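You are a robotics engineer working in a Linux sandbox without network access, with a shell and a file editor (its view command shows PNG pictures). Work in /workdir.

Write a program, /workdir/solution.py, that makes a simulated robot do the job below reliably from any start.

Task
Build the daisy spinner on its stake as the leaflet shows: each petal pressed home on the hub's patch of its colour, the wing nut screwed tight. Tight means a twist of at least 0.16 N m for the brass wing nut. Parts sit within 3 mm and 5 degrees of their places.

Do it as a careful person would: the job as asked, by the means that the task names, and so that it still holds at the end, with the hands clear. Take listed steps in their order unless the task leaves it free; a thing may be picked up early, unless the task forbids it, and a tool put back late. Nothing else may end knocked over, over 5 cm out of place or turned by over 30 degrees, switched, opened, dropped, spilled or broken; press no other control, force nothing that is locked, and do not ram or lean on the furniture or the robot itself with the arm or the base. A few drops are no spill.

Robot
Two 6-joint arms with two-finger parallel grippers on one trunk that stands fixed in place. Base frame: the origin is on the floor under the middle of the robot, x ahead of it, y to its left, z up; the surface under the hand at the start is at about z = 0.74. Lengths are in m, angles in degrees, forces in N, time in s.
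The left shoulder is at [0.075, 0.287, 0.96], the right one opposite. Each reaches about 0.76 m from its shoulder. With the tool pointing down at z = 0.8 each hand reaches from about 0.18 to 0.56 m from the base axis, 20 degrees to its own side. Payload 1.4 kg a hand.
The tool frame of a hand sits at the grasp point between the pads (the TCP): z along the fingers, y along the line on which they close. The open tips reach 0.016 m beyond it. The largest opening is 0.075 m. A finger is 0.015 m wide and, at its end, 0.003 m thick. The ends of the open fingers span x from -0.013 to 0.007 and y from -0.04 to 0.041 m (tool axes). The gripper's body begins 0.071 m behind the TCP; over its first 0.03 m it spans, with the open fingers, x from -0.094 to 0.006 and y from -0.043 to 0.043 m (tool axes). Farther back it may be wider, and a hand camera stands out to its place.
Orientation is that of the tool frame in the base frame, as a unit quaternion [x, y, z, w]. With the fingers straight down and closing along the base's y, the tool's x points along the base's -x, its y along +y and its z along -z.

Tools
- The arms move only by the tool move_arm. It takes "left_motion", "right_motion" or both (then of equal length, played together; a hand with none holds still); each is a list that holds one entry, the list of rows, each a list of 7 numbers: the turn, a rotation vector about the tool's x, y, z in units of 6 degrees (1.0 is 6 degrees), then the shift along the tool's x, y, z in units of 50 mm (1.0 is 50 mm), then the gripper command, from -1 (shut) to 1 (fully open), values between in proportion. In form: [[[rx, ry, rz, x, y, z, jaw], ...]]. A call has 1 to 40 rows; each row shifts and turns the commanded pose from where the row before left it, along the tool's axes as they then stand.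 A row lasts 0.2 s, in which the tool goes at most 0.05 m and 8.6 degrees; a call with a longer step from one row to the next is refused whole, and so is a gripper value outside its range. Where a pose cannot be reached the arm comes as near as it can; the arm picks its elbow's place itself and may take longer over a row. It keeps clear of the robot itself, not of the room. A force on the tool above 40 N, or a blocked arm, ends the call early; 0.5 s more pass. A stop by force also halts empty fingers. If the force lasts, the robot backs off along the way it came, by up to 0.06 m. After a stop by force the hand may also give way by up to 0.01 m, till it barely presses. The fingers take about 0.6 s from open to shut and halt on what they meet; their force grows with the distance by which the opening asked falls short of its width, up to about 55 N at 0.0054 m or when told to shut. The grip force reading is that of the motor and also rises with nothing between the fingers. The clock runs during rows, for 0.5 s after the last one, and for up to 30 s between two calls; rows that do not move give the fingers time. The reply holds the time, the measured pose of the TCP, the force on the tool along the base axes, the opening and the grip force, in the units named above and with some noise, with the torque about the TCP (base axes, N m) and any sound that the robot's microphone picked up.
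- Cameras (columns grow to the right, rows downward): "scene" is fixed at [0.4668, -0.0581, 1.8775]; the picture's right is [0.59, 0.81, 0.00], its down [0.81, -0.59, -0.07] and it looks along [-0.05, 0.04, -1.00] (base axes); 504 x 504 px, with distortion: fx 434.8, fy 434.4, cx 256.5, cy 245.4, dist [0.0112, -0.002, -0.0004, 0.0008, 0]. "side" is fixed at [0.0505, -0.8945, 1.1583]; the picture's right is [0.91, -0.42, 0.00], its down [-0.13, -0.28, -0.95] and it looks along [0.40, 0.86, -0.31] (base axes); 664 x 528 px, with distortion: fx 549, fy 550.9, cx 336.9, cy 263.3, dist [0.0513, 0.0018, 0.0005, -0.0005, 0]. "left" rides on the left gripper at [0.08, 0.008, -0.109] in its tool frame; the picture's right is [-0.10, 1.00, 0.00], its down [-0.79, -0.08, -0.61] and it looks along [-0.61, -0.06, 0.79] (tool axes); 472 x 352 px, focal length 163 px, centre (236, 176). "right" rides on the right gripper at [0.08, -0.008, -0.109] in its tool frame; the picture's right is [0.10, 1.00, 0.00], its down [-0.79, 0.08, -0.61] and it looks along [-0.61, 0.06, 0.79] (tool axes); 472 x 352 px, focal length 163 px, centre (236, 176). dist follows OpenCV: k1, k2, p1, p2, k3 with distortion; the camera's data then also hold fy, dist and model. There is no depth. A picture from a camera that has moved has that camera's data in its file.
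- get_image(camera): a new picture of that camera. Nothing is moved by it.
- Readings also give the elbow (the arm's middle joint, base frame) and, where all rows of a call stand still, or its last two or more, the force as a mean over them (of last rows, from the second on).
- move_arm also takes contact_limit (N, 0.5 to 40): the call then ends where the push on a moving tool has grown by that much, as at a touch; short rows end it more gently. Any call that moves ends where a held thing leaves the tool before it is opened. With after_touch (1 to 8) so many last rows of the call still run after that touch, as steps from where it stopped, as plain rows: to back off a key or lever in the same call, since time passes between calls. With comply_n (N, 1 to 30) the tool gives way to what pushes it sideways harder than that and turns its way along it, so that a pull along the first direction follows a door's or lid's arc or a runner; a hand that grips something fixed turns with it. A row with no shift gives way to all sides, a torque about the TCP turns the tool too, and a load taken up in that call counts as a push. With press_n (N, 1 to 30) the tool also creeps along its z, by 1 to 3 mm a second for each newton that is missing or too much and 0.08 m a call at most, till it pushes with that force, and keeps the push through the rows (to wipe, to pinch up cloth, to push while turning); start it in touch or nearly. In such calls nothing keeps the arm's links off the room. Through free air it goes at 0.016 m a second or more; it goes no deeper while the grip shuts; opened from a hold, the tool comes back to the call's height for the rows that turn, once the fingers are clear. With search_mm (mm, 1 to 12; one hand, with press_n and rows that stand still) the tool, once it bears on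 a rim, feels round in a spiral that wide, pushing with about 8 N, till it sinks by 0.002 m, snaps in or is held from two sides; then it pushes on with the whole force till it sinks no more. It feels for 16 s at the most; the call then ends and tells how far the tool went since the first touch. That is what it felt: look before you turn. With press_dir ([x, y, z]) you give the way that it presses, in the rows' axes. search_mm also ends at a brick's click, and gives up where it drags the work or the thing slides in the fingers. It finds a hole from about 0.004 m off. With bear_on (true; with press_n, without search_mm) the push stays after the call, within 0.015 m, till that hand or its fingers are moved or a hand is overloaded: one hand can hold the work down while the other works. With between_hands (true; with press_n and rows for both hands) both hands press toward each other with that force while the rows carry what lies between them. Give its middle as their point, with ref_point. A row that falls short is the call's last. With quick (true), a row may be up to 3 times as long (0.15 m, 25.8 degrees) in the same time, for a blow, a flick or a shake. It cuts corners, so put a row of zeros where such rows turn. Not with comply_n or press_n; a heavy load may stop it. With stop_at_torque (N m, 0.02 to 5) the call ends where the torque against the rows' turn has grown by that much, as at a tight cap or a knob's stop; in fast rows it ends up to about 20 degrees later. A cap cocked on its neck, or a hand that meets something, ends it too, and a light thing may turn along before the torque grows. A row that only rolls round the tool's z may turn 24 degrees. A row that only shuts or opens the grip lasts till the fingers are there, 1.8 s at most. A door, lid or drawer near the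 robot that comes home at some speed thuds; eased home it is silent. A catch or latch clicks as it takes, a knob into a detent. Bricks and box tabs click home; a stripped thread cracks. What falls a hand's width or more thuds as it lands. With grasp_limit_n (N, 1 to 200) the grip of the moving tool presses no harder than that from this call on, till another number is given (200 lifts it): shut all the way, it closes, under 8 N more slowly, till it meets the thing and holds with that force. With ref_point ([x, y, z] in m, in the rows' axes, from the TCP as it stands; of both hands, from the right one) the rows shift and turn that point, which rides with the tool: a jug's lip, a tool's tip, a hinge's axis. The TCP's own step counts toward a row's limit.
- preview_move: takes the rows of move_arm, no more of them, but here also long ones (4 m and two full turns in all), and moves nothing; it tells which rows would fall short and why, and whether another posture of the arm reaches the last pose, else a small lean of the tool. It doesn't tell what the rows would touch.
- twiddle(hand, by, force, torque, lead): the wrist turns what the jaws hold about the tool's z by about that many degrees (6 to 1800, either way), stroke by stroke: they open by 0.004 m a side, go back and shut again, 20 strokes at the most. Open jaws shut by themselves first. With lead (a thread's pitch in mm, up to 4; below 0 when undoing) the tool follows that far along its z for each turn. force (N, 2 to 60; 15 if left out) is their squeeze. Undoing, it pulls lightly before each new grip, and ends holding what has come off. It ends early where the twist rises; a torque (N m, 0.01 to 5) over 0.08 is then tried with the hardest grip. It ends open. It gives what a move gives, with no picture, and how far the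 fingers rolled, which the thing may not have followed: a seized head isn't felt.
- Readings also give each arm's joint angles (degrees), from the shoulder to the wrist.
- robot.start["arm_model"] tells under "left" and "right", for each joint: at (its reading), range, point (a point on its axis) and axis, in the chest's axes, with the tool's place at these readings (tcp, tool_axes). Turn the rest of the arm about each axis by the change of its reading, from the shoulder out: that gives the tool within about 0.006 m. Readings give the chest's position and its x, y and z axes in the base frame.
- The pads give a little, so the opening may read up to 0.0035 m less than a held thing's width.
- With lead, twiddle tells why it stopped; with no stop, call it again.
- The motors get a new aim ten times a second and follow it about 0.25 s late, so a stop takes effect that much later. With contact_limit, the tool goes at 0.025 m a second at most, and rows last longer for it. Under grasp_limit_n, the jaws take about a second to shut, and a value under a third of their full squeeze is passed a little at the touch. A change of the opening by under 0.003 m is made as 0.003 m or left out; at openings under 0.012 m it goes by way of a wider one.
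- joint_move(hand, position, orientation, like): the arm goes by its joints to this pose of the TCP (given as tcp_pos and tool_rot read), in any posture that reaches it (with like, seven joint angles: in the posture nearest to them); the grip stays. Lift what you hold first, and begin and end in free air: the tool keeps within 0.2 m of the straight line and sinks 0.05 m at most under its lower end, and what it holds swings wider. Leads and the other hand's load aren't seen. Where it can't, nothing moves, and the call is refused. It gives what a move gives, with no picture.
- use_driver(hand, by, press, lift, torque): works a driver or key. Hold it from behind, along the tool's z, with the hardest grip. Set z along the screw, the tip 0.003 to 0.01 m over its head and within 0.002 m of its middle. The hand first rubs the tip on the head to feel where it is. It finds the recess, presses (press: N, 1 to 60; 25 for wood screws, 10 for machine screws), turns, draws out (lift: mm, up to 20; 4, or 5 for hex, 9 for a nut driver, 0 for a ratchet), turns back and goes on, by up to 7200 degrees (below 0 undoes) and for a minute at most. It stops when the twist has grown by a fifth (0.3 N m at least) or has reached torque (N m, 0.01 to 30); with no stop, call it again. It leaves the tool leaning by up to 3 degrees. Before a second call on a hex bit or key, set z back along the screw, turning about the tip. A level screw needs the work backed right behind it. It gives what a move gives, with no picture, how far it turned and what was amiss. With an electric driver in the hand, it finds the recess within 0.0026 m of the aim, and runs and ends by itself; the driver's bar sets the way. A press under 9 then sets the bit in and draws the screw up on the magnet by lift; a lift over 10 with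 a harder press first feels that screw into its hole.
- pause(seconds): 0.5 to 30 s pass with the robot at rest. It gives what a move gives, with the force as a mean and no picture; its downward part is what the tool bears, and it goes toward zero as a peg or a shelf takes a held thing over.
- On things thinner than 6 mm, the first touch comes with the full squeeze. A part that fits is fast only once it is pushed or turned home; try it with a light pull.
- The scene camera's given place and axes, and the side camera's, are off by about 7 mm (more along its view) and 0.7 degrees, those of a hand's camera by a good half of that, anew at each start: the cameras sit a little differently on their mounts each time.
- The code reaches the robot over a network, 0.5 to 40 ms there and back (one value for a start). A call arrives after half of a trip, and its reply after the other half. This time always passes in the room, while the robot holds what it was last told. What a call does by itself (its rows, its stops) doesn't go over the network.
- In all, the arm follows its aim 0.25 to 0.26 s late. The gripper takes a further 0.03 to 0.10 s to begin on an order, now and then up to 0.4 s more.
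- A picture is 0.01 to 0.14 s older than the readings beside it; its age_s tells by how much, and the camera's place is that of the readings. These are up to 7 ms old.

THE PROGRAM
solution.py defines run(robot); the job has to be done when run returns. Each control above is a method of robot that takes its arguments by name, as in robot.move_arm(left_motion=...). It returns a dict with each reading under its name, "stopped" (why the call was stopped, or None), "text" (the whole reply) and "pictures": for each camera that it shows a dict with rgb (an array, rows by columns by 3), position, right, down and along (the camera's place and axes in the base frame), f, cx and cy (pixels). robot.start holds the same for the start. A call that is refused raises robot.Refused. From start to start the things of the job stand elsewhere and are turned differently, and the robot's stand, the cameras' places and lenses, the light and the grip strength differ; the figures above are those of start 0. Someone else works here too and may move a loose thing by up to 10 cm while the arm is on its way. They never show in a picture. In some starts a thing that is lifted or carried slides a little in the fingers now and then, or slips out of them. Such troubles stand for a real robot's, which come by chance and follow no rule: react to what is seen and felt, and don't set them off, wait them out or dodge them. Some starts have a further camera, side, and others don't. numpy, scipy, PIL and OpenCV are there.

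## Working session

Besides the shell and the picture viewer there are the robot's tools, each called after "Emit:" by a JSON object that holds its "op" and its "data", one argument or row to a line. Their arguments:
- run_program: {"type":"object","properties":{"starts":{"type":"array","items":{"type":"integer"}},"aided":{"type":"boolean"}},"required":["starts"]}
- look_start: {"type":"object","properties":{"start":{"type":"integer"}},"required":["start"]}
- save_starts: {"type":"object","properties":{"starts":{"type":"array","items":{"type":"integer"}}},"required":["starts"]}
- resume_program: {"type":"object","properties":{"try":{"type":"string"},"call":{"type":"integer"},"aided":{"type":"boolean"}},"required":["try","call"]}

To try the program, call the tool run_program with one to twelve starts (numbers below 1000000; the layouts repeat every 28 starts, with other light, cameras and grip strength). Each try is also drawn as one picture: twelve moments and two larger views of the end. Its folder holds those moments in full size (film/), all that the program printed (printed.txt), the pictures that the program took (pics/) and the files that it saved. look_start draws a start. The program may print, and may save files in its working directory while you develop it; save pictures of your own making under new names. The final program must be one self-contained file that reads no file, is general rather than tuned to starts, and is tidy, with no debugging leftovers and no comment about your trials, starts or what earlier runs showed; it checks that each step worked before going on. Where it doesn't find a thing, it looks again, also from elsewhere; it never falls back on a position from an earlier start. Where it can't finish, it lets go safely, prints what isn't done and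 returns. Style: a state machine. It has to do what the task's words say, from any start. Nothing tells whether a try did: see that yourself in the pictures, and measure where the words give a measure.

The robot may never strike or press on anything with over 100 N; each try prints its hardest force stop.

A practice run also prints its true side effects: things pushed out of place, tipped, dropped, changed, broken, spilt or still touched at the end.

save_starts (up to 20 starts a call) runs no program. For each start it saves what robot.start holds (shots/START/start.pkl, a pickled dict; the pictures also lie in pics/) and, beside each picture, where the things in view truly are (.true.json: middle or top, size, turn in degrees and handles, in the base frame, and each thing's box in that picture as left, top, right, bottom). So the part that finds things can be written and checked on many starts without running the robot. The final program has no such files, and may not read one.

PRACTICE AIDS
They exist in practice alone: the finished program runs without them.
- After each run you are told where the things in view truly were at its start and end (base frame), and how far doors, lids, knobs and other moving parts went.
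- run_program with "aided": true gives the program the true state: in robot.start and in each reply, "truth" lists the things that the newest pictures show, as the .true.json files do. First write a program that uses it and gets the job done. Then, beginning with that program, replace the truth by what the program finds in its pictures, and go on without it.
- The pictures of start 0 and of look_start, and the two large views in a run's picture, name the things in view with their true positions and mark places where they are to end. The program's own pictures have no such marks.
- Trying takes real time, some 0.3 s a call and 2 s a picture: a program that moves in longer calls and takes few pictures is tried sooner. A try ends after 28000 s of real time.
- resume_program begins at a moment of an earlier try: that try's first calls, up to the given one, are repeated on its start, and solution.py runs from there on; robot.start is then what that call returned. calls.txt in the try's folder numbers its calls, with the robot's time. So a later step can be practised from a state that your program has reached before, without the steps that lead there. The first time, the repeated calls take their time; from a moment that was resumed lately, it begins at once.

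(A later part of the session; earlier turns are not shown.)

View /workdir/view/a.png

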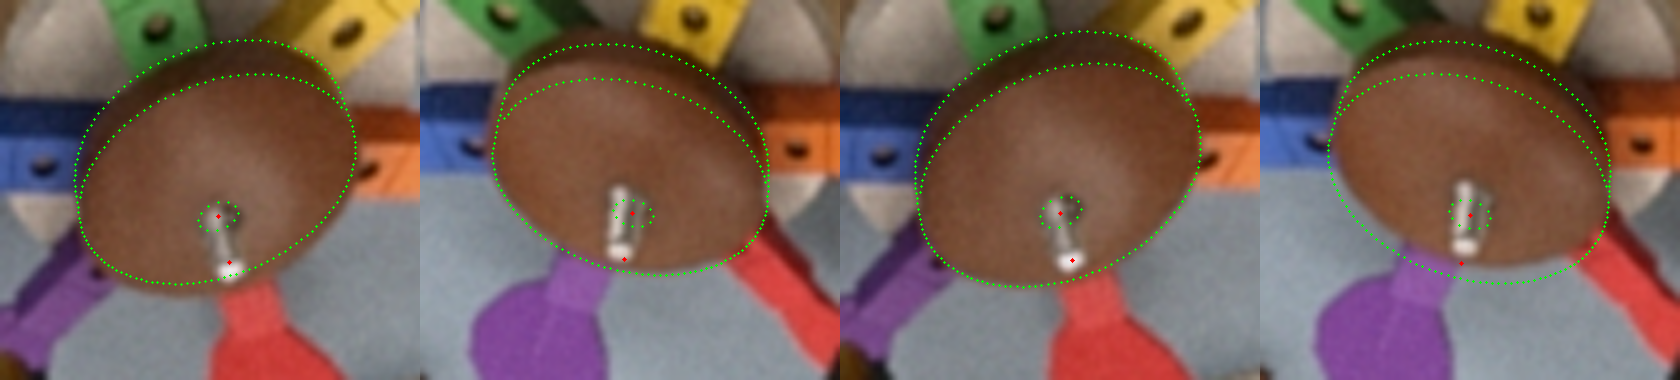

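```bash
cd /workdir && wc -l src/*.py && cat src/l_build.py
```

```text
   101 src/a_geom.py
    75 src/b_kin.py
   129 src/c_shape.py
   129 src/d_things.py
   270 src/e_vision.py
   228 src/f_arm.py
   614 src/g_plan.py
   251 src/h_scene.py
   136 src/i_body.py
   123 src/j_spinner.py
   197 src/k_hands.py
   298 src/l_build.py
   354 src/m_job.py
  2905 total
# ---------------------------------------------------- building the spinner

PUSH_RADIUS = 0.035
# A leaning hand drifts ahead as it sinks, so the aims over the pegs lie a little behind (mm along and across the hand).
PEG_TRIES = 2 * [(0.5, 0), (1.2, 0), (0.4, 0.9), (0.4, -0.9), (-0.5, 0)] + [(1.8, 1), (1.8, -1)]
# The twist read at the wrist, friction included, at which the nut is surely tight.
TIGHT_TWIST = 0.45


class Builder(Hands):
    """What the working hand does at the spinner."""

    def __init__(self, robot, scene, spinner):
        super().__init__(robot, scene)
        self.spinner = spinner
        self.nut_level, self.nut_pitch, self.nut_missed = None, None, 0

    def sight_spinner(self, over, distances):
        """Measures the spinner and the held part from both sides of a pose over it, at the first distance (mm) in reach."""
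        pictures = []
        for side in (-1, 1):
            for across in distances:
                if self.arm.reaches(beside(over, 0, side * across), 3):
                    self.go(beside(over, 0, side * across))
                    pictures.append(self.arm.look())
                    self.check_square(pictures[-1])
                    pictures[-1].blockers.append((SHAPES[self.part], inv(self.arm.mount) @ self.held))
                    break
        if not pictures:
            raise Setback('the spinner cannot be looked at')
        self.spinner.track(pictures)

    # hub, centre and nut

    def over_axle(self, R):
        """Brings the held part over the axle, once both have been measured."""
        over = pose(R, self.spinner.axle(AXLE_END + 0.022)) @ inv(self.held)
        self.sight_spinner(over, SHAPES[self.part].radius / MM + np.array([28, 8]))
        self.go(over)

    def hop(self, R, top, bottom, offset):
        """Aims the held part at the axle from one height and lowers it toward another. Returns the height reached."""
        start = beside(pose(R, self.spinner.axle(top)) @ inv(self.held), *offset)
        if self.held_at()[2, 3] < self.spinner.axle(top)[2] - 0.002:
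            self.arm.move(shift(z=self.spinner.axle(top)[2] - self.held_at()[2, 3]) @ self.arm.pose, 0.03, free=False)
        self.arm.settle(start)
        self.arm.move(shift(z=bottom - top) @ start, 0.02, free=False)
        return self.held_at()[2, 3] - self.spinner.axle(0)[2]

    def thread_on(self, R):
        """Slips the hub or the centre down the axle."""
        self.over_axle(R)
        entry = next((offset for offset in 1.8 * TRIES[:9]
                      if self.hop(R, AXLE_END + 0.005, SHOULDER + 0.001, offset) < AXLE_END - 0.0055), None)
        if entry is None or all(self.hop(R, SHOULDER + 0.004, SHOULDER - 0.012, entry + offset) > SHOULDER - 0.005
                                for offset in TRIES[:9]):
            raise Setback(f'the {self.part} did not go down the axle')
        seat = pose(R, self.spinner.axle(LEVELS[self.part]))
        self.arm.move(beside(shift(z=-0.002) @ seat @ inv(self.held), *entry / 2), 0.03, free=False)
        if self.held_at()[2, 3] > seat[2, 3] + 0.006:
            raise Setback(f'the {self.part} jammed on the axle')
        return seat

    def start_nut(self, R):
        """Sets the nut on the thread, where it sinks lower than when it stands on the axle's end."""
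        self.over_axle(R)
        self.nut_level, self.nut_missed = LEVELS['nut'], 0
        top, bottom = AXLE_END + 0.005, LEVELS['nut'] - 0.004
        on_the_end = self.hop(R, top, bottom, (0, 5.5))
        for offset in TRIES:
            if self.hop(R, top, bottom, offset) < on_the_end - 0.003:
                return pose(R, self.spinner.axle(LEVELS['nut']))
        raise Setback('the nut did not find the thread')

    # petals

    def pushing_strokes(self, arm, by, failed):
        """The fingertips' poses along an arc that turns the hub, from the gap between two patches that lies best."""
        hub, sense, options = self.scene.places['hub'], np.sign(by), []
        out, relief = outward(arm, hub[:3, 3]), Relief(self.scene.without(*self.spinner.built))
        for colour, angle in PATCHES.items():
            pushed = heading(hub[:3, 0]) + angle * DEG
            aslant = pushed + by - out
            reach = (0.0069 if colour in self.spinner.built else 0.0025) + 0.0035 * abs(math.cos(aslant)) + 0.004 * abs(math.sin(aslant))
            first, last = pushed - sense * 30 * DEG, pushed + by - sense * reach / PUSH_RADIUS
            angles = np.linspace(first, last, 3 + int(abs(last - first) / (6 * DEG)))
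            farthest = max(abs(wrap(angle - out - math.pi)) for angle in angles)
            for lean in (22, 32, 42):
                poses = np.array([tool_pose(out, lean * DEG, apply(pose(rot(Z * angle), hub[:3, 3]), (PUSH_RADIUS, 0, 0.015 + lean / 22e3)))
                                  for angle in (*angles, last - sense * 7 * DEG)])
                options.append((effort(arm, relief, poses, (0,)).max() + repeats(arm, poses[0], failed) + 2 * farthest + lean / 40, poses))
        return min(options, key=lambda option: option[0])

    def look_at_spinner(self):
        """Looks at the spinner from over the side that faces the arm."""
        point = self.spinner.axle(LEVELS['centre'])
        for lean in (22, 32, 42, 12):
            T = pose(leaning(self.arm, point, lean, 0), point + 0.07 * Z - 0.03 * rot(Z * outward(self.arm, point))[:, 0])
            if self.arm.reaches(T, 4):
                self.go(T)
                return self.spinner.track([self.arm.look()])
        raise Setback(f'the {self.arm.side} arm cannot look at the spinner')

    def turn_hub(self, by, failed):
        arm = self.arm
        cost, poses = self.pushing_strokes(arm, by, failed)
        if not np.isfinite(cost):
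            raise Setback(f'the {arm.side} arm cannot turn the hub')
        self.go(shift(z=0.035) @ poses[0])
        arm.settle(shift(z=0.014) @ poses[0], 1.5 * MM)
        arm.move(poses[0], 0.03, free=False)
        if arm.pose[2, 3] > poses[0][2, 3] + 0.004:
            raise Setback('the fingertips did not get down between the patches')
        arm.follow([arm.solve(T) for T in poses[1:-1]], free=False)
        arm.move(poses[-1], 0.03, free=False)
        self.rise()
        self.spinner.put_hub(self.scene.places['hub'] @ turn(Z, by))
        self.spinner.track([arm.look()])

    def seat(self):
        return self.scene.places['hub'] @ mounting(self.part)

    def sight_seat(self):
        """Measures the held petal and the hub. Returns the petal's pose on its patch."""
        picture = self.arm.look()
        self.check_square(picture)
        self.spinner.track([picture], self.carried(), anew=False)
        return self.seat()

    def seat_petal(self):
        """Brings the held petal's holes down over the pegs of its patch. Returns the pose that it was aimed at."""
        arm = self.arm
        self.sight_spinner(shift(z=HOVER) @ self.seat() @ inv(self.held), (60, 40, 0))
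        seat = self.seat()
        self.go(shift(z=HOVER) @ seat @ inv(self.held))
        for offset in PEG_TRIES:
            for _ in range(3):
                aim = seat @ shift(z=0.012) @ inv(self.held)
                arm.move(aim, 0.04)
                seat = self.sight_seat()
                if gap(aim @ self.held, seat @ shift(z=0.012))[0] < 0.002:
                    break
            over = beside(seat @ shift(z=0.011) @ inv(self.held), *offset)
            arm.settle(over)
            snaps = arm.snaps
            arm.move(shift(z=-0.012) @ over, 0.012, free=False)
            if arm.snaps > snaps or (inv(seat) @ self.held_at())[2, 3] < 0.0045:
                return seat
        raise Setback(f'the {self.part} petal did not go over its pegs')

    def press_petal(self, seat, snaps):
        """Lines the petal up with its patch while it is loose on the pegs, and presses it till it snaps home."""
        arm, held = self.arm, self.held

        def bear(force):
            lay = turn(Y, 2.5 * DEG) @ shift(z=-0.001) if force else shift(z=0.002)
            arm.push([seat @ lay @ inv(held)] * 3, -force * Z)

        for force in (0, 1.5):
            for attempt in range(4):
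                if arm.snaps > snaps:
                    break
                if force or attempt:
                    bear(force)
                askew = twist(inv(self.sight_seat()) @ self.held_at())[2]
                if abs(askew) < 1.2 * DEG:
                    break
                seat = seat @ turn(Z, -0.8 * askew)
        for force in (7, 14, 21, 28):
            if arm.snaps == snaps:
                bear(force)
        arm.push([seat @ inv(held)] * 2, -1.5 * Z)

    # the nut on its thread

    def at_nut(self, yaw, pitch):
        """The tool's pose with the pads' middle on the nut's wings."""
        ahead = 0.015 * math.tan(pitch - 25 * DEG) * rot(Z * yaw)[:, 0]
        return tool_pose(yaw, pitch, self.spinner.axle(self.nut_level + 0.004) + ahead)

    def yaw_ranges(self, arm):
        """For each pitch of the hand, the widest range of yaws through which it can turn the nut."""
        yaws = outward(arm, self.spinner.axle(0)) + np.radians(np.arange(-120, 121, 4))
        relief, ranges = Relief(self.scene.without('nut', 'stake', 'centre')), {}
        for pitch in np.radians([14, 20, 26, 32, 38, 44]):
            poses = np.array([self.at_nut(yaw, pitch) for yaw in yaws])
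            runs = ndimage.label(arm.reaches(poses, 2.5) & (relief.lack(poses, (WIDEST,), (FAIR,))[:, 0] < 0))[0]
            if runs.any():
                widest = yaws[runs == np.bincount(runs[runs > 0]).argmax()]
                ranges[pitch] = widest.min(), widest.max()
        return ranges

    def wings(self):
        return heading(self.scene.places['nut'][:3, 0])

    def see_nut(self, anew=False):
        """Measures the centre and the turn of the nut on top of it."""
        picture, shape = self.arm.look(), SHAPES['nut']
        self.spinner.track([picture], [(shape, self.scene.places['nut'])], anew)
        options = []
        for yaw in (0, 30, -30, 60, -60, 90):
            T = pose(rot(Z * (self.wings() + yaw * DEG)), self.spinner.axle(self.nut_level))
            T = fit(shape, T, [picture], leeway(1, 12, 1.5, 1.5), (5, 4, *FINE))[0]
            options.append((likeness(shape, T, picture)[0], T))
            if options[-1][0] > WELL_SEEN:
                break
        score, T = max(options, key=lambda option: option[0])
        self.nut_missed = self.nut_missed + 1 if score < 0.3 else 0
        if self.nut_missed:
            raise Setback('the nut was not seen on the axle')
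        self.scene.places['nut'] = pose(rot(Z * heading(T[:3, 0])), self.spinner.axle(self.nut_level))
        return score

    def around_nut(self, yaw, pitch):
        """Brings the open fingers down around the nut, at the nearest yaw that allows it, and round to this yaw."""
        arm = self.arm
        if self.nut_pitch != pitch:
            self.leave_nut()
            entries = np.array([self.at_nut(yaw + aside * DEG, pitch) for aside in sorted(range(-120, 121, 4), key=abs)])
            entry = entries[(arm.reaches(entries, 2) & arm.reaches(shift(z=0.035) @ entries, 1)).argmax()]
            arm.opening = WIDEST
            self.go(shift(z=0.035) @ entry)
            self.see_nut(anew=True)
            arm.move(self.at_nut(heading(-entry[:3, 0]), pitch), 0.04)
            self.nut_pitch = pitch
        now = yaw + wrap(heading(-arm.pose[:3, 0]) - outward(arm, arm.pose[:3, 3])) - wrap(yaw - outward(arm, arm.pose[:3, 3]))
        arm.follow([arm.solve(self.at_nut(step, pitch)) for step in np.linspace(now, yaw, 2 + int(abs(yaw - now) / (8 * DEG)))[1:]])
        self.see_nut()

    def leave_nut(self):
        if self.nut_pitch is not None:
            self.nut_pitch = None
            self.arm.grip(WIDEST)
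            self.rise(0.04)

    def twist_nut(self, yaws, pitch, **options):
        """Turns the gripping hand through some yaws, bearing lightly toward the stake's place in its cradle."""
        home = np.clip((self.scene.places['cradle'][:3, 3] - self.spinner.axle(0)) * (0.3, 0.3, 0), -0.004, 0.004)
        way = [self.arm.solve(shift(*home - 0.0015 * Z) @ self.at_nut(yaw, pitch)) for yaw in yaws]
        self.arm.follow(way, free=False, **options)

    def release_nut(self, start):
        """Opens the fingers and notes how far the hand has turned since it gripped. Returns that angle."""
        turned = (start - heading(-self.arm.pose[:3, 0]) + 0.5) % (2 * math.pi) - 0.5
        self.scene.places['nut'] = self.scene.places['nut'] @ turn(Z, -turned)
        self.nut_level = max(NUT_HOME, self.nut_level - THREAD_PITCH * turned / (2 * math.pi))
        self.arm.grip(WIDEST)
        return turned

    def run_nut(self, pitch, low, high):
        """One clockwise stroke, with the nut held by its body or by its wings' tips. Returns whether it met resistance."""
        def start():
            by_body = high - max(0, (high - self.wings() + 12 * DEG) % math.pi - 24 * DEG)
            by_tips = high - (high - self.wings() + 88 * DEG) % math.pi
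            return max(by_body, by_tips - 10 * DEG) if by_body > by_tips - 10 * DEG else by_tips

        self.around_nut(start(), pitch)
        yaw = start()
        if abs(wrap(heading(-self.arm.pose[:3, 0]) - yaw)) > 15 * DEG:
            self.around_nut(yaw, pitch)
        self.arm.settle(self.at_nut(yaw, pitch), 1.5 * MM)
        self.arm.grip(0, 25)
        resisted = False
        try:
            self.twist_nut(np.linspace(yaw, low, 2 + int((yaw - low) / (6 * DEG)))[1:], pitch, stop_at_torque=0.12)
        except Setback:
            resisted = True
        self.release_nut(yaw)
        return resisted

    def tightening_grips(self, failed):
        """Costs, arms, pitches and yaws for grips that lie aslant on the wings, ahead of them in the sense of the thread."""
        options = []
        for arm in self.arms:
            for pitch, (low, high) in self.yaw_ranges(arm).items():
                for yaw in np.arange(low + 6 * DEG, high + 1e-6, 2 * DEG):
                    ahead = (self.wings() - yaw) % math.pi
                    cost = abs(ahead / DEG - 58) + 0.3 * max(0, 30 - (yaw - low) / DEG) + 0.1 * pitch / DEG + 6 * (arm is not self.arm)
                    if 30 * DEG < ahead < 88 * DEG:
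                        options.append((cost + 2 * repeats(arm, self.at_nut(yaw, pitch), failed), arm, pitch, yaw, low))
        return options

    def tighten_nut(self, pitch, yaw, low):
        """Squeezes the wings and turns on in small steps. Returns the greatest twist that the nut bore."""
        arm, wings = self.arm, self.wings()
        self.around_nut(yaw, pitch)
        yaw = max(low, yaw + np.clip(wrap(2 * (self.wings() - wings)) / 2, -15 * DEG, 4 * DEG))
        arm.settle(self.at_nut(yaw, pitch), 1.5 * MM)
        at_ease = arm.moment[2]
        arm.grip(0, 30 if (self.wings() - yaw) % math.pi < 66 * DEG else 50)
        twists = [arm.moment[2] - at_ease]
        for step in np.arange(yaw - 3 * DEG, max(low - 2 * DEG, yaw - 37 * DEG), -3 * DEG):
            if twists[-1] > TIGHT_TWIST:
                break
            self.twist_nut([step] * 2, pitch)
            twists.append(arm.moment[2] - at_ease)
        self.release_nut(yaw)
        return max(twists)
```

```bash
cd /workdir && cat src/j_spinner.py src/m_job.py
```

```text
# -------------------------------------------------------------- the spinner

ORDER = ('hub', 'yellow', 'orange', 'red', 'purple', 'blue', 'green', 'centre', 'nut')
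# Heights over the table: the parts' undersides as they are put on, the axle's shoulder, its end, and the tight nut's foot.
LEVELS = {'hub': 0.036, 'centre': 0.060, 'nut': 0.0837}
SHOULDER, AXLE_END, NUT_HOME = 0.076, 0.089, 0.076
THREAD_PITCH = 0.00125


def mounting(name):
    """A built part's pose in the hub's frame."""
    if name in PATCHES:
        return turn(Z, PATCHES[name] * DEG) @ shift(0.0291, 0, 0.0118)
    return shift(z=LEVELS[name] - LEVELS['hub'])


@functools.lru_cache(2)
def rotor_shape(names):
    shape = Shape()
    for name in names:
        shape.add(SHAPES[name], mounting(name))
    return shape.done(3)


class Spinner:
    """The stake and what has been built on it."""

    def __init__(self, scene):
        self.scene, self.places, self.built = scene, scene.places, []

    @property
    def due(self):
        return next((name for name in ORDER if name not in self.built), None)

    @property
    def loose(self):
        return [name for name in LOOSE if name not in self.built]

    @property
    def rotor(self):
        return tuple(name for name in self.built if name != 'nut')

    def axle(self, level):
        """The point of the axle at a height, as it was last seen."""
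        if not self.built:
            return apply(self.places['stake'], level * Z)
        name = 'centre' if 'centre' in self.built else 'hub'
        return apply(self.places[name], 0.012 * Z) + (level - LEVELS[name] - 0.012) * Z

    def hub_for(self, colour):
        """The hub's pose with a colour's patch over the shaft, where the stake can bear a push."""
        yaw = heading(self.places['stake'][:3, 0]) + (180 - PATCHES[colour]) * DEG
        return pose(rot(Z * yaw), self.axle(LEVELS['hub']))

    def turn_needed(self, colour):
        return wrap(heading(self.hub_for(colour)[:3, 0]) - heading(self.places['hub'][:3, 0]))

    def goals(self, name):
        """The poses in which a part may be built in, each with a cost."""
        if name in PATCHES:
            return [((self.places['hub'] if name == self.due else self.hub_for(name)) @ mounting(name), 0.0)]
        first = self.hub_for(ORDER[1]) @ mounting(name)
        return [(first @ turn(Z, yaw * DEG), 2.0 * (name == 'hub' and yaw > 0)) for yaw in range(0, 360, 15)]

    def outlook(self, name):
        """The fixed things and the spinner, as they will be when a part is due."""
        places = self.scene.without(*self.loose)
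        if name in ('centre', 'nut') and name != self.due:
            places['rotor'] = shift(z=-0.008) @ places['stake']
        elif name != self.due:
            places['hub'] = self.hub_for(name)
        return places

    def put_hub(self, T):
        for name in self.rotor:
            self.places[name] = T @ mounting(name)

    def spin_seen(self, picture, fronts):
        """How far the hub has turned from its last pose, by where its colours show."""
        yaws, scores = np.radians(np.arange(-180, 180, 3)), 0
        turns = np.array([self.places['hub'] @ turn(Z, yaw) for yaw in yaws])
        for colour in PATCHES:
            along = [(x, y, 0.008) for x in (15, 30, 55, 75, 95) for y in (-3, 3)] if colour in self.built else \
                [(x, y, 0.0) for x in (-10, 0, 10) for y in (-5, 5)]
            points = apply(mounting(colour), np.array(along) * (MM, MM, 1))
            points = (points @ turns[:, :3, :3].transpose(0, 2, 1) + turns[:, None, :3, 3]).reshape(-1, 3)
            shares = sample(picture.share(colour), picture.project(points)[None])[0]
            scores = scores + np.where(picture.shows(points, fronts), shares, 0.3).reshape(len(yaws), -1).mean(1)
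        return yaws[np.argmax(ndimage.gaussian_filter1d(scores, 1.5, mode='wrap') - 0.05 * abs(yaws))]

    def track_stake(self, pictures):
        """Fits the cradle to some pictures, and then the stake that lies loose in it."""
        T = self.places['stake']
        T = (search(SHAPES[STAND], [T], pictures[0], 0.015) or [(0, T)])[0][1]
        T = fit(SHAPES[STAND], T, pictures, leeway(1, 2, 6, 4), COARSE)[0]
        cradle = fit(SHAPES['cradle'], T, pictures, leeway(1, 2, 6, 4), FINE, [(SHAPES['stake'], T)])[0]
        score = np.mean([likeness(SHAPES['cradle'], cradle, picture, [(SHAPES['stake'], cradle)])[0] for picture in pictures])
        if score < 0.3:
            raise Setback('the cradle was not seen where it should be')
        self.places['cradle'] = cradle
        self.places['stake'] = fit(SHAPES['stake'], cradle, pictures, leeway(0.3, 0.5, 2, 0.3), (FINE[0], *FINE),
                                   [(SHAPES['cradle'], cradle)])[0]
        return score

    def track(self, pictures, fronts=(), anew=True):
        """Fits the stake, or what is built on it, to some pictures."""
        if not self.built:
            return self.track_stake(pictures)
        fronts, name, T = list(fronts), 'centre' if 'centre' in self.built else 'hub', self.places['hub']
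        if anew:
            shape, T = rotor_shape(self.rotor), T @ turn(Z, self.spin_seen(pictures[0], fronts))
            T = (search(shape, [T], pictures[0], 0.02, fronts) or [(0, T)])[0][1]
            T = fit(shape, frame(Z, T[:3, 0], T[:3, 3]), pictures, leeway(1.5, 5, 8, 3), COARSE[1:], fronts)[0]
        hiding = fronts + [(SHAPES[other], T @ mounting(other)) for other in self.rotor if other != name]
        known = leeway(1.5, 3, 3, 2.5) if anew else leeway(1, 2, 2, 1)
        T = fit(SHAPES[name], T @ mounting(name), pictures, known, (FINE[0], *FINE), hiding)[0]
        score = np.mean([likeness(SHAPES[name], T, picture, hiding)[0] for picture in pictures])
        if score < 0.4 and not anew:
            return self.track(pictures, fronts)
        if score < 0.3:
            raise Setback(f'the {name} was not seen where it should be')
        self.put_hub(T @ inv(mounting(name)))
        return score
# ------------------------------------------------------- the state machine

SWEEP = ((0.27, 0.1), (0.3, 0.33), (0.5, 0.35), (0.62, 0.12))
MOST_STEPS, MOST_SETBACKS, MOST_HANDLINGS, MOST_STROKES = 600, 15, 35, 45


class Job:
    """Each state is a method that does one step, checks it and returns the next state."""

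    def __init__(self, robot):
        self.robot, self.scene = robot, Scene()
        self.spinner = Spinner(self.scene)
        self.hands = Builder(robot, self.scene, self.spinner)
        self.part, self.aside, self.over, self.plan = None, False, False, None
        self.failed, self.waiting, self.moved_aside = [], [], []
        self.setbacks, self.handlings, self.strokes = 0, 0, 0
        self.tight, self.just_searched = False, False

    def run(self):
        state = self.wake
        for _ in range(MOST_STEPS):
            state = self.step(state)
            if state is None:
                break
        for state in (self.hands.leave_nut, self.put_away, self.put_away, self.hands.lay_down, self.hands.park):
            self.step(state)
        self.report()

    def step(self, state):
        try:
            return state()
        except (Setback, self.robot.Refused, ValueError, LookupError, cv2.error) as trouble:
            print(f'{state.__name__}: {trouble}')
            self.setbacks += 1
            return self.recover if self.setbacks <= MOST_SETBACKS else None

    # getting ready

    def wake(self):
        for arm in self.hands.arms:
            arm.find_mount()
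            arm.jump(parking_place(arm))
        return self.find_stake

    def find_stake(self):
        self.hands.park()
        picture = self.hands.overview()
        self.scene.find_stand([picture])
        for pictures in self.sweep(lambda: 'stake' in self.scene.places):
            self.scene.find_stand(pictures)
        if 'stake' not in self.scene.places:
            raise Setback('the stake was not found')
        self.scene.find_table(picture)
        self.scene.survey(LOOSE, [picture])
        self.scene.find_table(picture)
        return self.calibrate

    def calibrate(self):
        for arm in self.hands.arms:
            if arm.table_colour is None:
                self.hands.use(arm)
                self.hands.calibrate()
        return self.search if self.missing() or self.setbacks else self.choose

    def sweep(self, enough):
        """Views of one part of the table after the other with the hands' cameras, till there have been enough."""
        for arm in self.hands.arms:
            for x, y in SWEEP:
                if not enough():
                    self.hands.use(arm)
                    yield self.hands.views(ring(0.05, 0, 6) + (x, y * SIDES[arm.side], TABLE), (0.26, 0.32), 2)

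    def missing(self):
        return [name for name in self.spinner.loose if name not in self.scene.places]

    def search(self):
        """Looks for missing things from above, and then with each hand's camera."""
        self.hands.park()
        self.scene.places.pop('something', None)
        picture = self.hands.overview()
        self.scene.survey(self.spinner.loose, [picture])
        self.just_searched = True
        for pictures in self.sweep(lambda: not self.missing()):
            self.scene.survey(self.missing(), pictures)
        self.scene.find_table(picture)
        if self.spinner.due in self.missing():
            raise Setback(f'the {self.spinner.due} was not found')
        return self.choose

    # deciding

    def choose(self):
        due = self.spinner.due
        if due is None:
            return None if self.tight else self.run_nut
        if due not in self.scene.places:
            return self.search
        if due in PATCHES and abs(self.spinner.turn_needed(due)) > 8 * DEG:
            return self.turn_hub
        self.part, self.aside, self.waiting = due, False, []
        if due == 'hub':
            for name in sorted((name for name in ORDER[1:] if name in self.scene.places), key=self.distance):
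                if self.moved_aside.count(name) < 3 and self.under_rotor(name):
                    self.part, self.aside = name, True
                    break
        return self.study

    def middle(self, name):
        return apply(self.scene.places[name], SHAPES[name].middle)

    def distance(self, name):
        """How far a part is from the nearer arm."""
        return min(arm.distance(self.middle(name)) for arm in self.hands.arms)

    def under_rotor(self, name):
        """Whether a part could no longer be picked up once the parts before it are built in."""
        T, places = self.scene.places[name], self.scene.without(*ORDER)
        if np.linalg.norm(self.middle(name) - self.spinner.axle(0)) > 0.28:
            return False
        rotor = {'hub': self.spinner.hub_for(name)} if name == ORDER[1] else {'rotor': places['stake']}
        if Relief(rotor).depths(T[None], cloud_of(name), ((4, -10),))[0, 0] > 0:
            return True
        return not Route(name, overturned(name, T), self.hands.arms, {**places, **rotor}).can_take(T)

    def route(self, *without):
        fence = self.scene.off_table.copy()
        for name in self.waiting:
            if name in self.scene.places:
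                fence |= np.linalg.norm(CELL_PLACES - self.middle(name)[:2], axis=2) < 0.1
        return Route(self.part, self.over, self.hands.arms, self.scene.without(self.part, *without), fence,
                     self.spinner.goals(self.part), self.spinner.outlook(self.part), self.failed)

    def study(self):
        """Looks closely at the chosen part and at what lies around it."""
        name, hands, T = self.part, self.hands, self.scene.places[self.part]
        middle = self.middle(name)
        hands.use(min(hands.arms, key=lambda arm: arm.distance(middle) - 0.07 * (arm is hands.arm)))
        pictures = hands.views(apply(T, cloud_of(name)[::len(cloud_of(name)) // 12]), (0.19, 0.23, 0.28), 2, [name])
        self.scene.update(name, pictures, thorough=True)
        if name not in self.scene.places:
            return self.search
        if np.linalg.norm(self.middle(name) - middle) > 0.04:
            return self.choose
        near = {other: self.scene.places[other] for other in self.scene.near(name, middle, 0.14) if other in self.spinner.loose}
        self.scene.survey(near, pictures)
        if not self.just_searched and any(other not in self.scene.places for other in near):
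            return self.search
        self.scene.places.update({**near, **self.scene.places})
        self.just_searched = False
        return self.decide

    def best_step(self, *without):
        """The cost, the state and the plan of the best way to take or slide the part, were some things not there."""
        T, route = self.scene.places[self.part], self.route(*without)
        if any(covers(self.part, other, self.scene.places) for other in without):
            T = route.landed(T, np.eye(4)[None])[0]
        cost, *plan = route.best_take(T, self.aside)
        if cost > 3 * REGRIP:
            sliding, arm, tools, by, grip = route.best_slide(T)
            if np.isfinite(sliding):
                sliding += REGRIP + min(route.best_take(route.landed(T, by[None])[0], self.aside)[0], 15 * REGRIP)
                if sliding < cost:
                    return sliding, self.slide, (arm, tools, by, grip)
        return cost, self.take, plan

    def decide(self):
        """Plans to take or slide the part, or first to clear away another that hinders this."""
        name = self.part
        self.over = overturned(name, self.scene.places[name])
        self.handlings += 1
        if self.handlings > MOST_HANDLINGS:
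            print(f'the {self.spinner.due} could not be brought to the spinner')
            return None
        near = [other for other in self.scene.near(name, self.middle(name), 0.14) if other in ORDER and other in self.spinner.loose
                and other not in self.waiting and self.moved_aside.count(other) < 5]
        near.sort(key=lambda other: np.linalg.norm(self.middle(other) - self.middle(name)))
        hindrance = next((other for other in near if covers(other, name, self.scene.places)), None)
        if hindrance is None:
            cost, state, self.plan = self.best_step()
            if cost > 4.5 * REGRIP and near and self.best_step(*near)[0] < cost - 2.5 * REGRIP:
                hindrance = next((other for other in near[:3] if self.best_step(other)[0] < cost - 2.5 * REGRIP), near[0])
            elif np.isfinite(cost):
                return state
            else:
                raise Setback(f'there is no way to get hold of the {name}')
        self.waiting.append(name)
        self.part, self.aside = hindrance, True
        return self.study

    # moving parts

    def slide(self):
        arm, tools, by, grip = self.plan
        self.failed.append((arm, tools[0]))
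        self.hands.use(arm)
        self.hands.slide(self.part, tools, by, grip)
        return self.study

    def take(self):
        arm, grip, stance = self.plan
        self.failed.append((arm, stance @ grip.pose))
        self.hands.use(arm)
        self.scene.ribs[self.part] = SLIGHT if self.over else -SLIGHT
        self.hands.take(self.part, grip, stance, self.spinner.rotor)
        self.failed.pop()
        return self.carry

    def carry(self):
        """Goes on to build the held part in, or sets it down where it can be taken better."""
        hands, route = self.hands, self.route()
        grip = replace(hands.grip, pose=inv(hands.held), width=max(hands.grip.width, hands.arm.width))
        try:
            drop, rest = route.best_put(hands.arm, grip, self.aside or not hands.square)
        except Setback:
            grip, hands.held = hands.grip, inv(hands.grip.pose)
            drop, rest = route.best_put(hands.arm, grip, True)
        self.failed.append((hands.arm, drop @ grip.pose))
        if rest is None:
            self.plan = drop[:3, :3]
            return self.build_petal if self.part in PATCHES else self.build_on_axle
        done = hands.set_down(drop, rest)
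        self.failed.pop()
        if not done:
            return self.carry
        if self.over and not overturned(self.part, rest):
            self.scene.ribs[self.part] = -SLIGHT
        self.moved_aside.append(self.part)
        return self.search if 'something' in self.scene.places else self.choose

    # building

    def built(self, seat):
        self.spinner.built.append(self.part)
        self.setbacks, self.handlings, self.failed = 0, 0, []
        print(f'the {self.part} is on')
        self.hands.let_go(seat)

    def build_on_axle(self):
        hands = self.hands
        self.built(hands.start_nut(self.plan) if self.part == 'nut' else hands.thread_on(self.plan))
        if self.part != 'nut':
            self.spinner.track([hands.arm.look()])
        return self.choose

    def turn_hub(self):
        """Turns the hub, by a good quarter turn at most, toward where the next petal is best put on."""
        def needed():
            return self.spinner.turn_needed(self.spinner.due)

        hands, failed = self.hands, list(self.failed)
        strokes = {arm: hands.pushing_strokes(arm, np.clip(needed(), -1.7, 1.7), failed) for arm in hands.arms}
        arm = min(strokes, key=lambda arm: strokes[arm][0] + 2 * (arm is not hands.arm))
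        self.failed.append((arm, strokes[arm][1][0]))
        hands.use(arm)
        arm.opening = 0.0
        hands.look_at_spinner()
        before = needed()
        if abs(before) > 8 * DEG:
            hands.turn_hub(np.clip(before, -1.7, 1.7), failed)
        if abs(needed()) < max(8 * DEG, abs(before) - 10 * DEG):
            self.failed.pop()
        return self.choose

    def build_petal(self):
        hands, snaps = self.hands, self.hands.arm.snaps
        try:
            hands.press_petal(hands.seat_petal(), snaps)
        finally:
            if hands.arm.snaps > snaps:
                self.built(hands.seat())
        if hands.part is not None:
            self.scene.ribs[self.part] = 1.2
            raise Setback(f'the {self.part} petal did not snap home; it may be upside down')
        self.spinner.track([hands.arm.look()])
        return self.choose

    def run_nut(self):
        """Runs the nut down its thread by one stroke, with the arm and the pitch that allow the longest strokes."""
        hands = self.hands
        if hands.nut_pitch is None:
            options = [(0.5 * pitch - min(high - low, 195 * DEG) + 3 * DEG * repeats(arm, hands.at_nut(high, pitch), self.failed),
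                        arm, pitch, low, high) for arm in hands.arms for pitch, (low, high) in hands.yaw_ranges(arm).items()]
            self.plan = min(options, key=lambda option: option[0])[1:]
        self.strokes += 1
        if self.strokes > MOST_STROKES:
            print('the nut does not come home')
            return None
        arm, pitch, low, high = self.plan
        self.failed.append((arm, hands.at_nut(high, pitch)))
        hands.use(arm)
        resisted = hands.run_nut(pitch, low, high)
        self.failed.pop()
        return self.tighten if resisted else self.run_nut

    def tighten(self):
        hands = self.hands
        hands.see_nut()
        options = hands.tightening_grips(self.failed)
        if options:
            _, arm, pitch, yaw, low = min(options, key=lambda option: option[0])
            self.failed.append((arm, hands.at_nut(yaw, pitch)))
            if arm is not hands.arm:
                hands.leave_nut()
                hands.use(arm)
            self.tight = hands.tighten_nut(pitch, yaw, low) > TIGHT_TWIST
            self.failed.pop()
        hands.leave_nut()
        return self.choose

    # troubles, and the end

    def recover(self):
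        """Gets the hand free and goes on from what is known."""
        hands = self.hands
        if 'stake' not in self.scene.places:
            return self.find_stake
        if hands.arm is not None:
            hands.leave_nut()
            if hands.part is not None:
                hands.arm.wait(2.0)
            if not hands.holding():
                hands.part = None
            if hands.part is None and hands.arm.opening == 0 and hands.arm.width > 0.004:
                hands.arm.grip(hands.arm.width + 0.008)
            hands.get_clear()
        if hands.part is not None:
            self.aside = True
            return self.carry
        if hands.nut_missed >= 3 and 'nut' in self.spinner.built:
            self.spinner.built.remove('nut')
            del self.scene.places['nut']
        return self.calibrate

    def put_away(self):
        """Sets down what is still held at the end."""
        if self.hands.holding():
            self.aside = True
            self.hands.get_clear()
            self.carry()

    def report(self):
        missing = [name for name in ORDER if name not in self.spinner.built]
        if missing:
            print('not done: not built in are', ', '.join(missing))
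        elif not self.tight:
            print('not done: the wing nut is not tight')
        elif any(arm.pops for arm in self.hands.arms):
            print('not done: a petal was heard to come loose again')
        else:
            print('the daisy spinner is built')


def run(robot):
    Job(robot).run()
```

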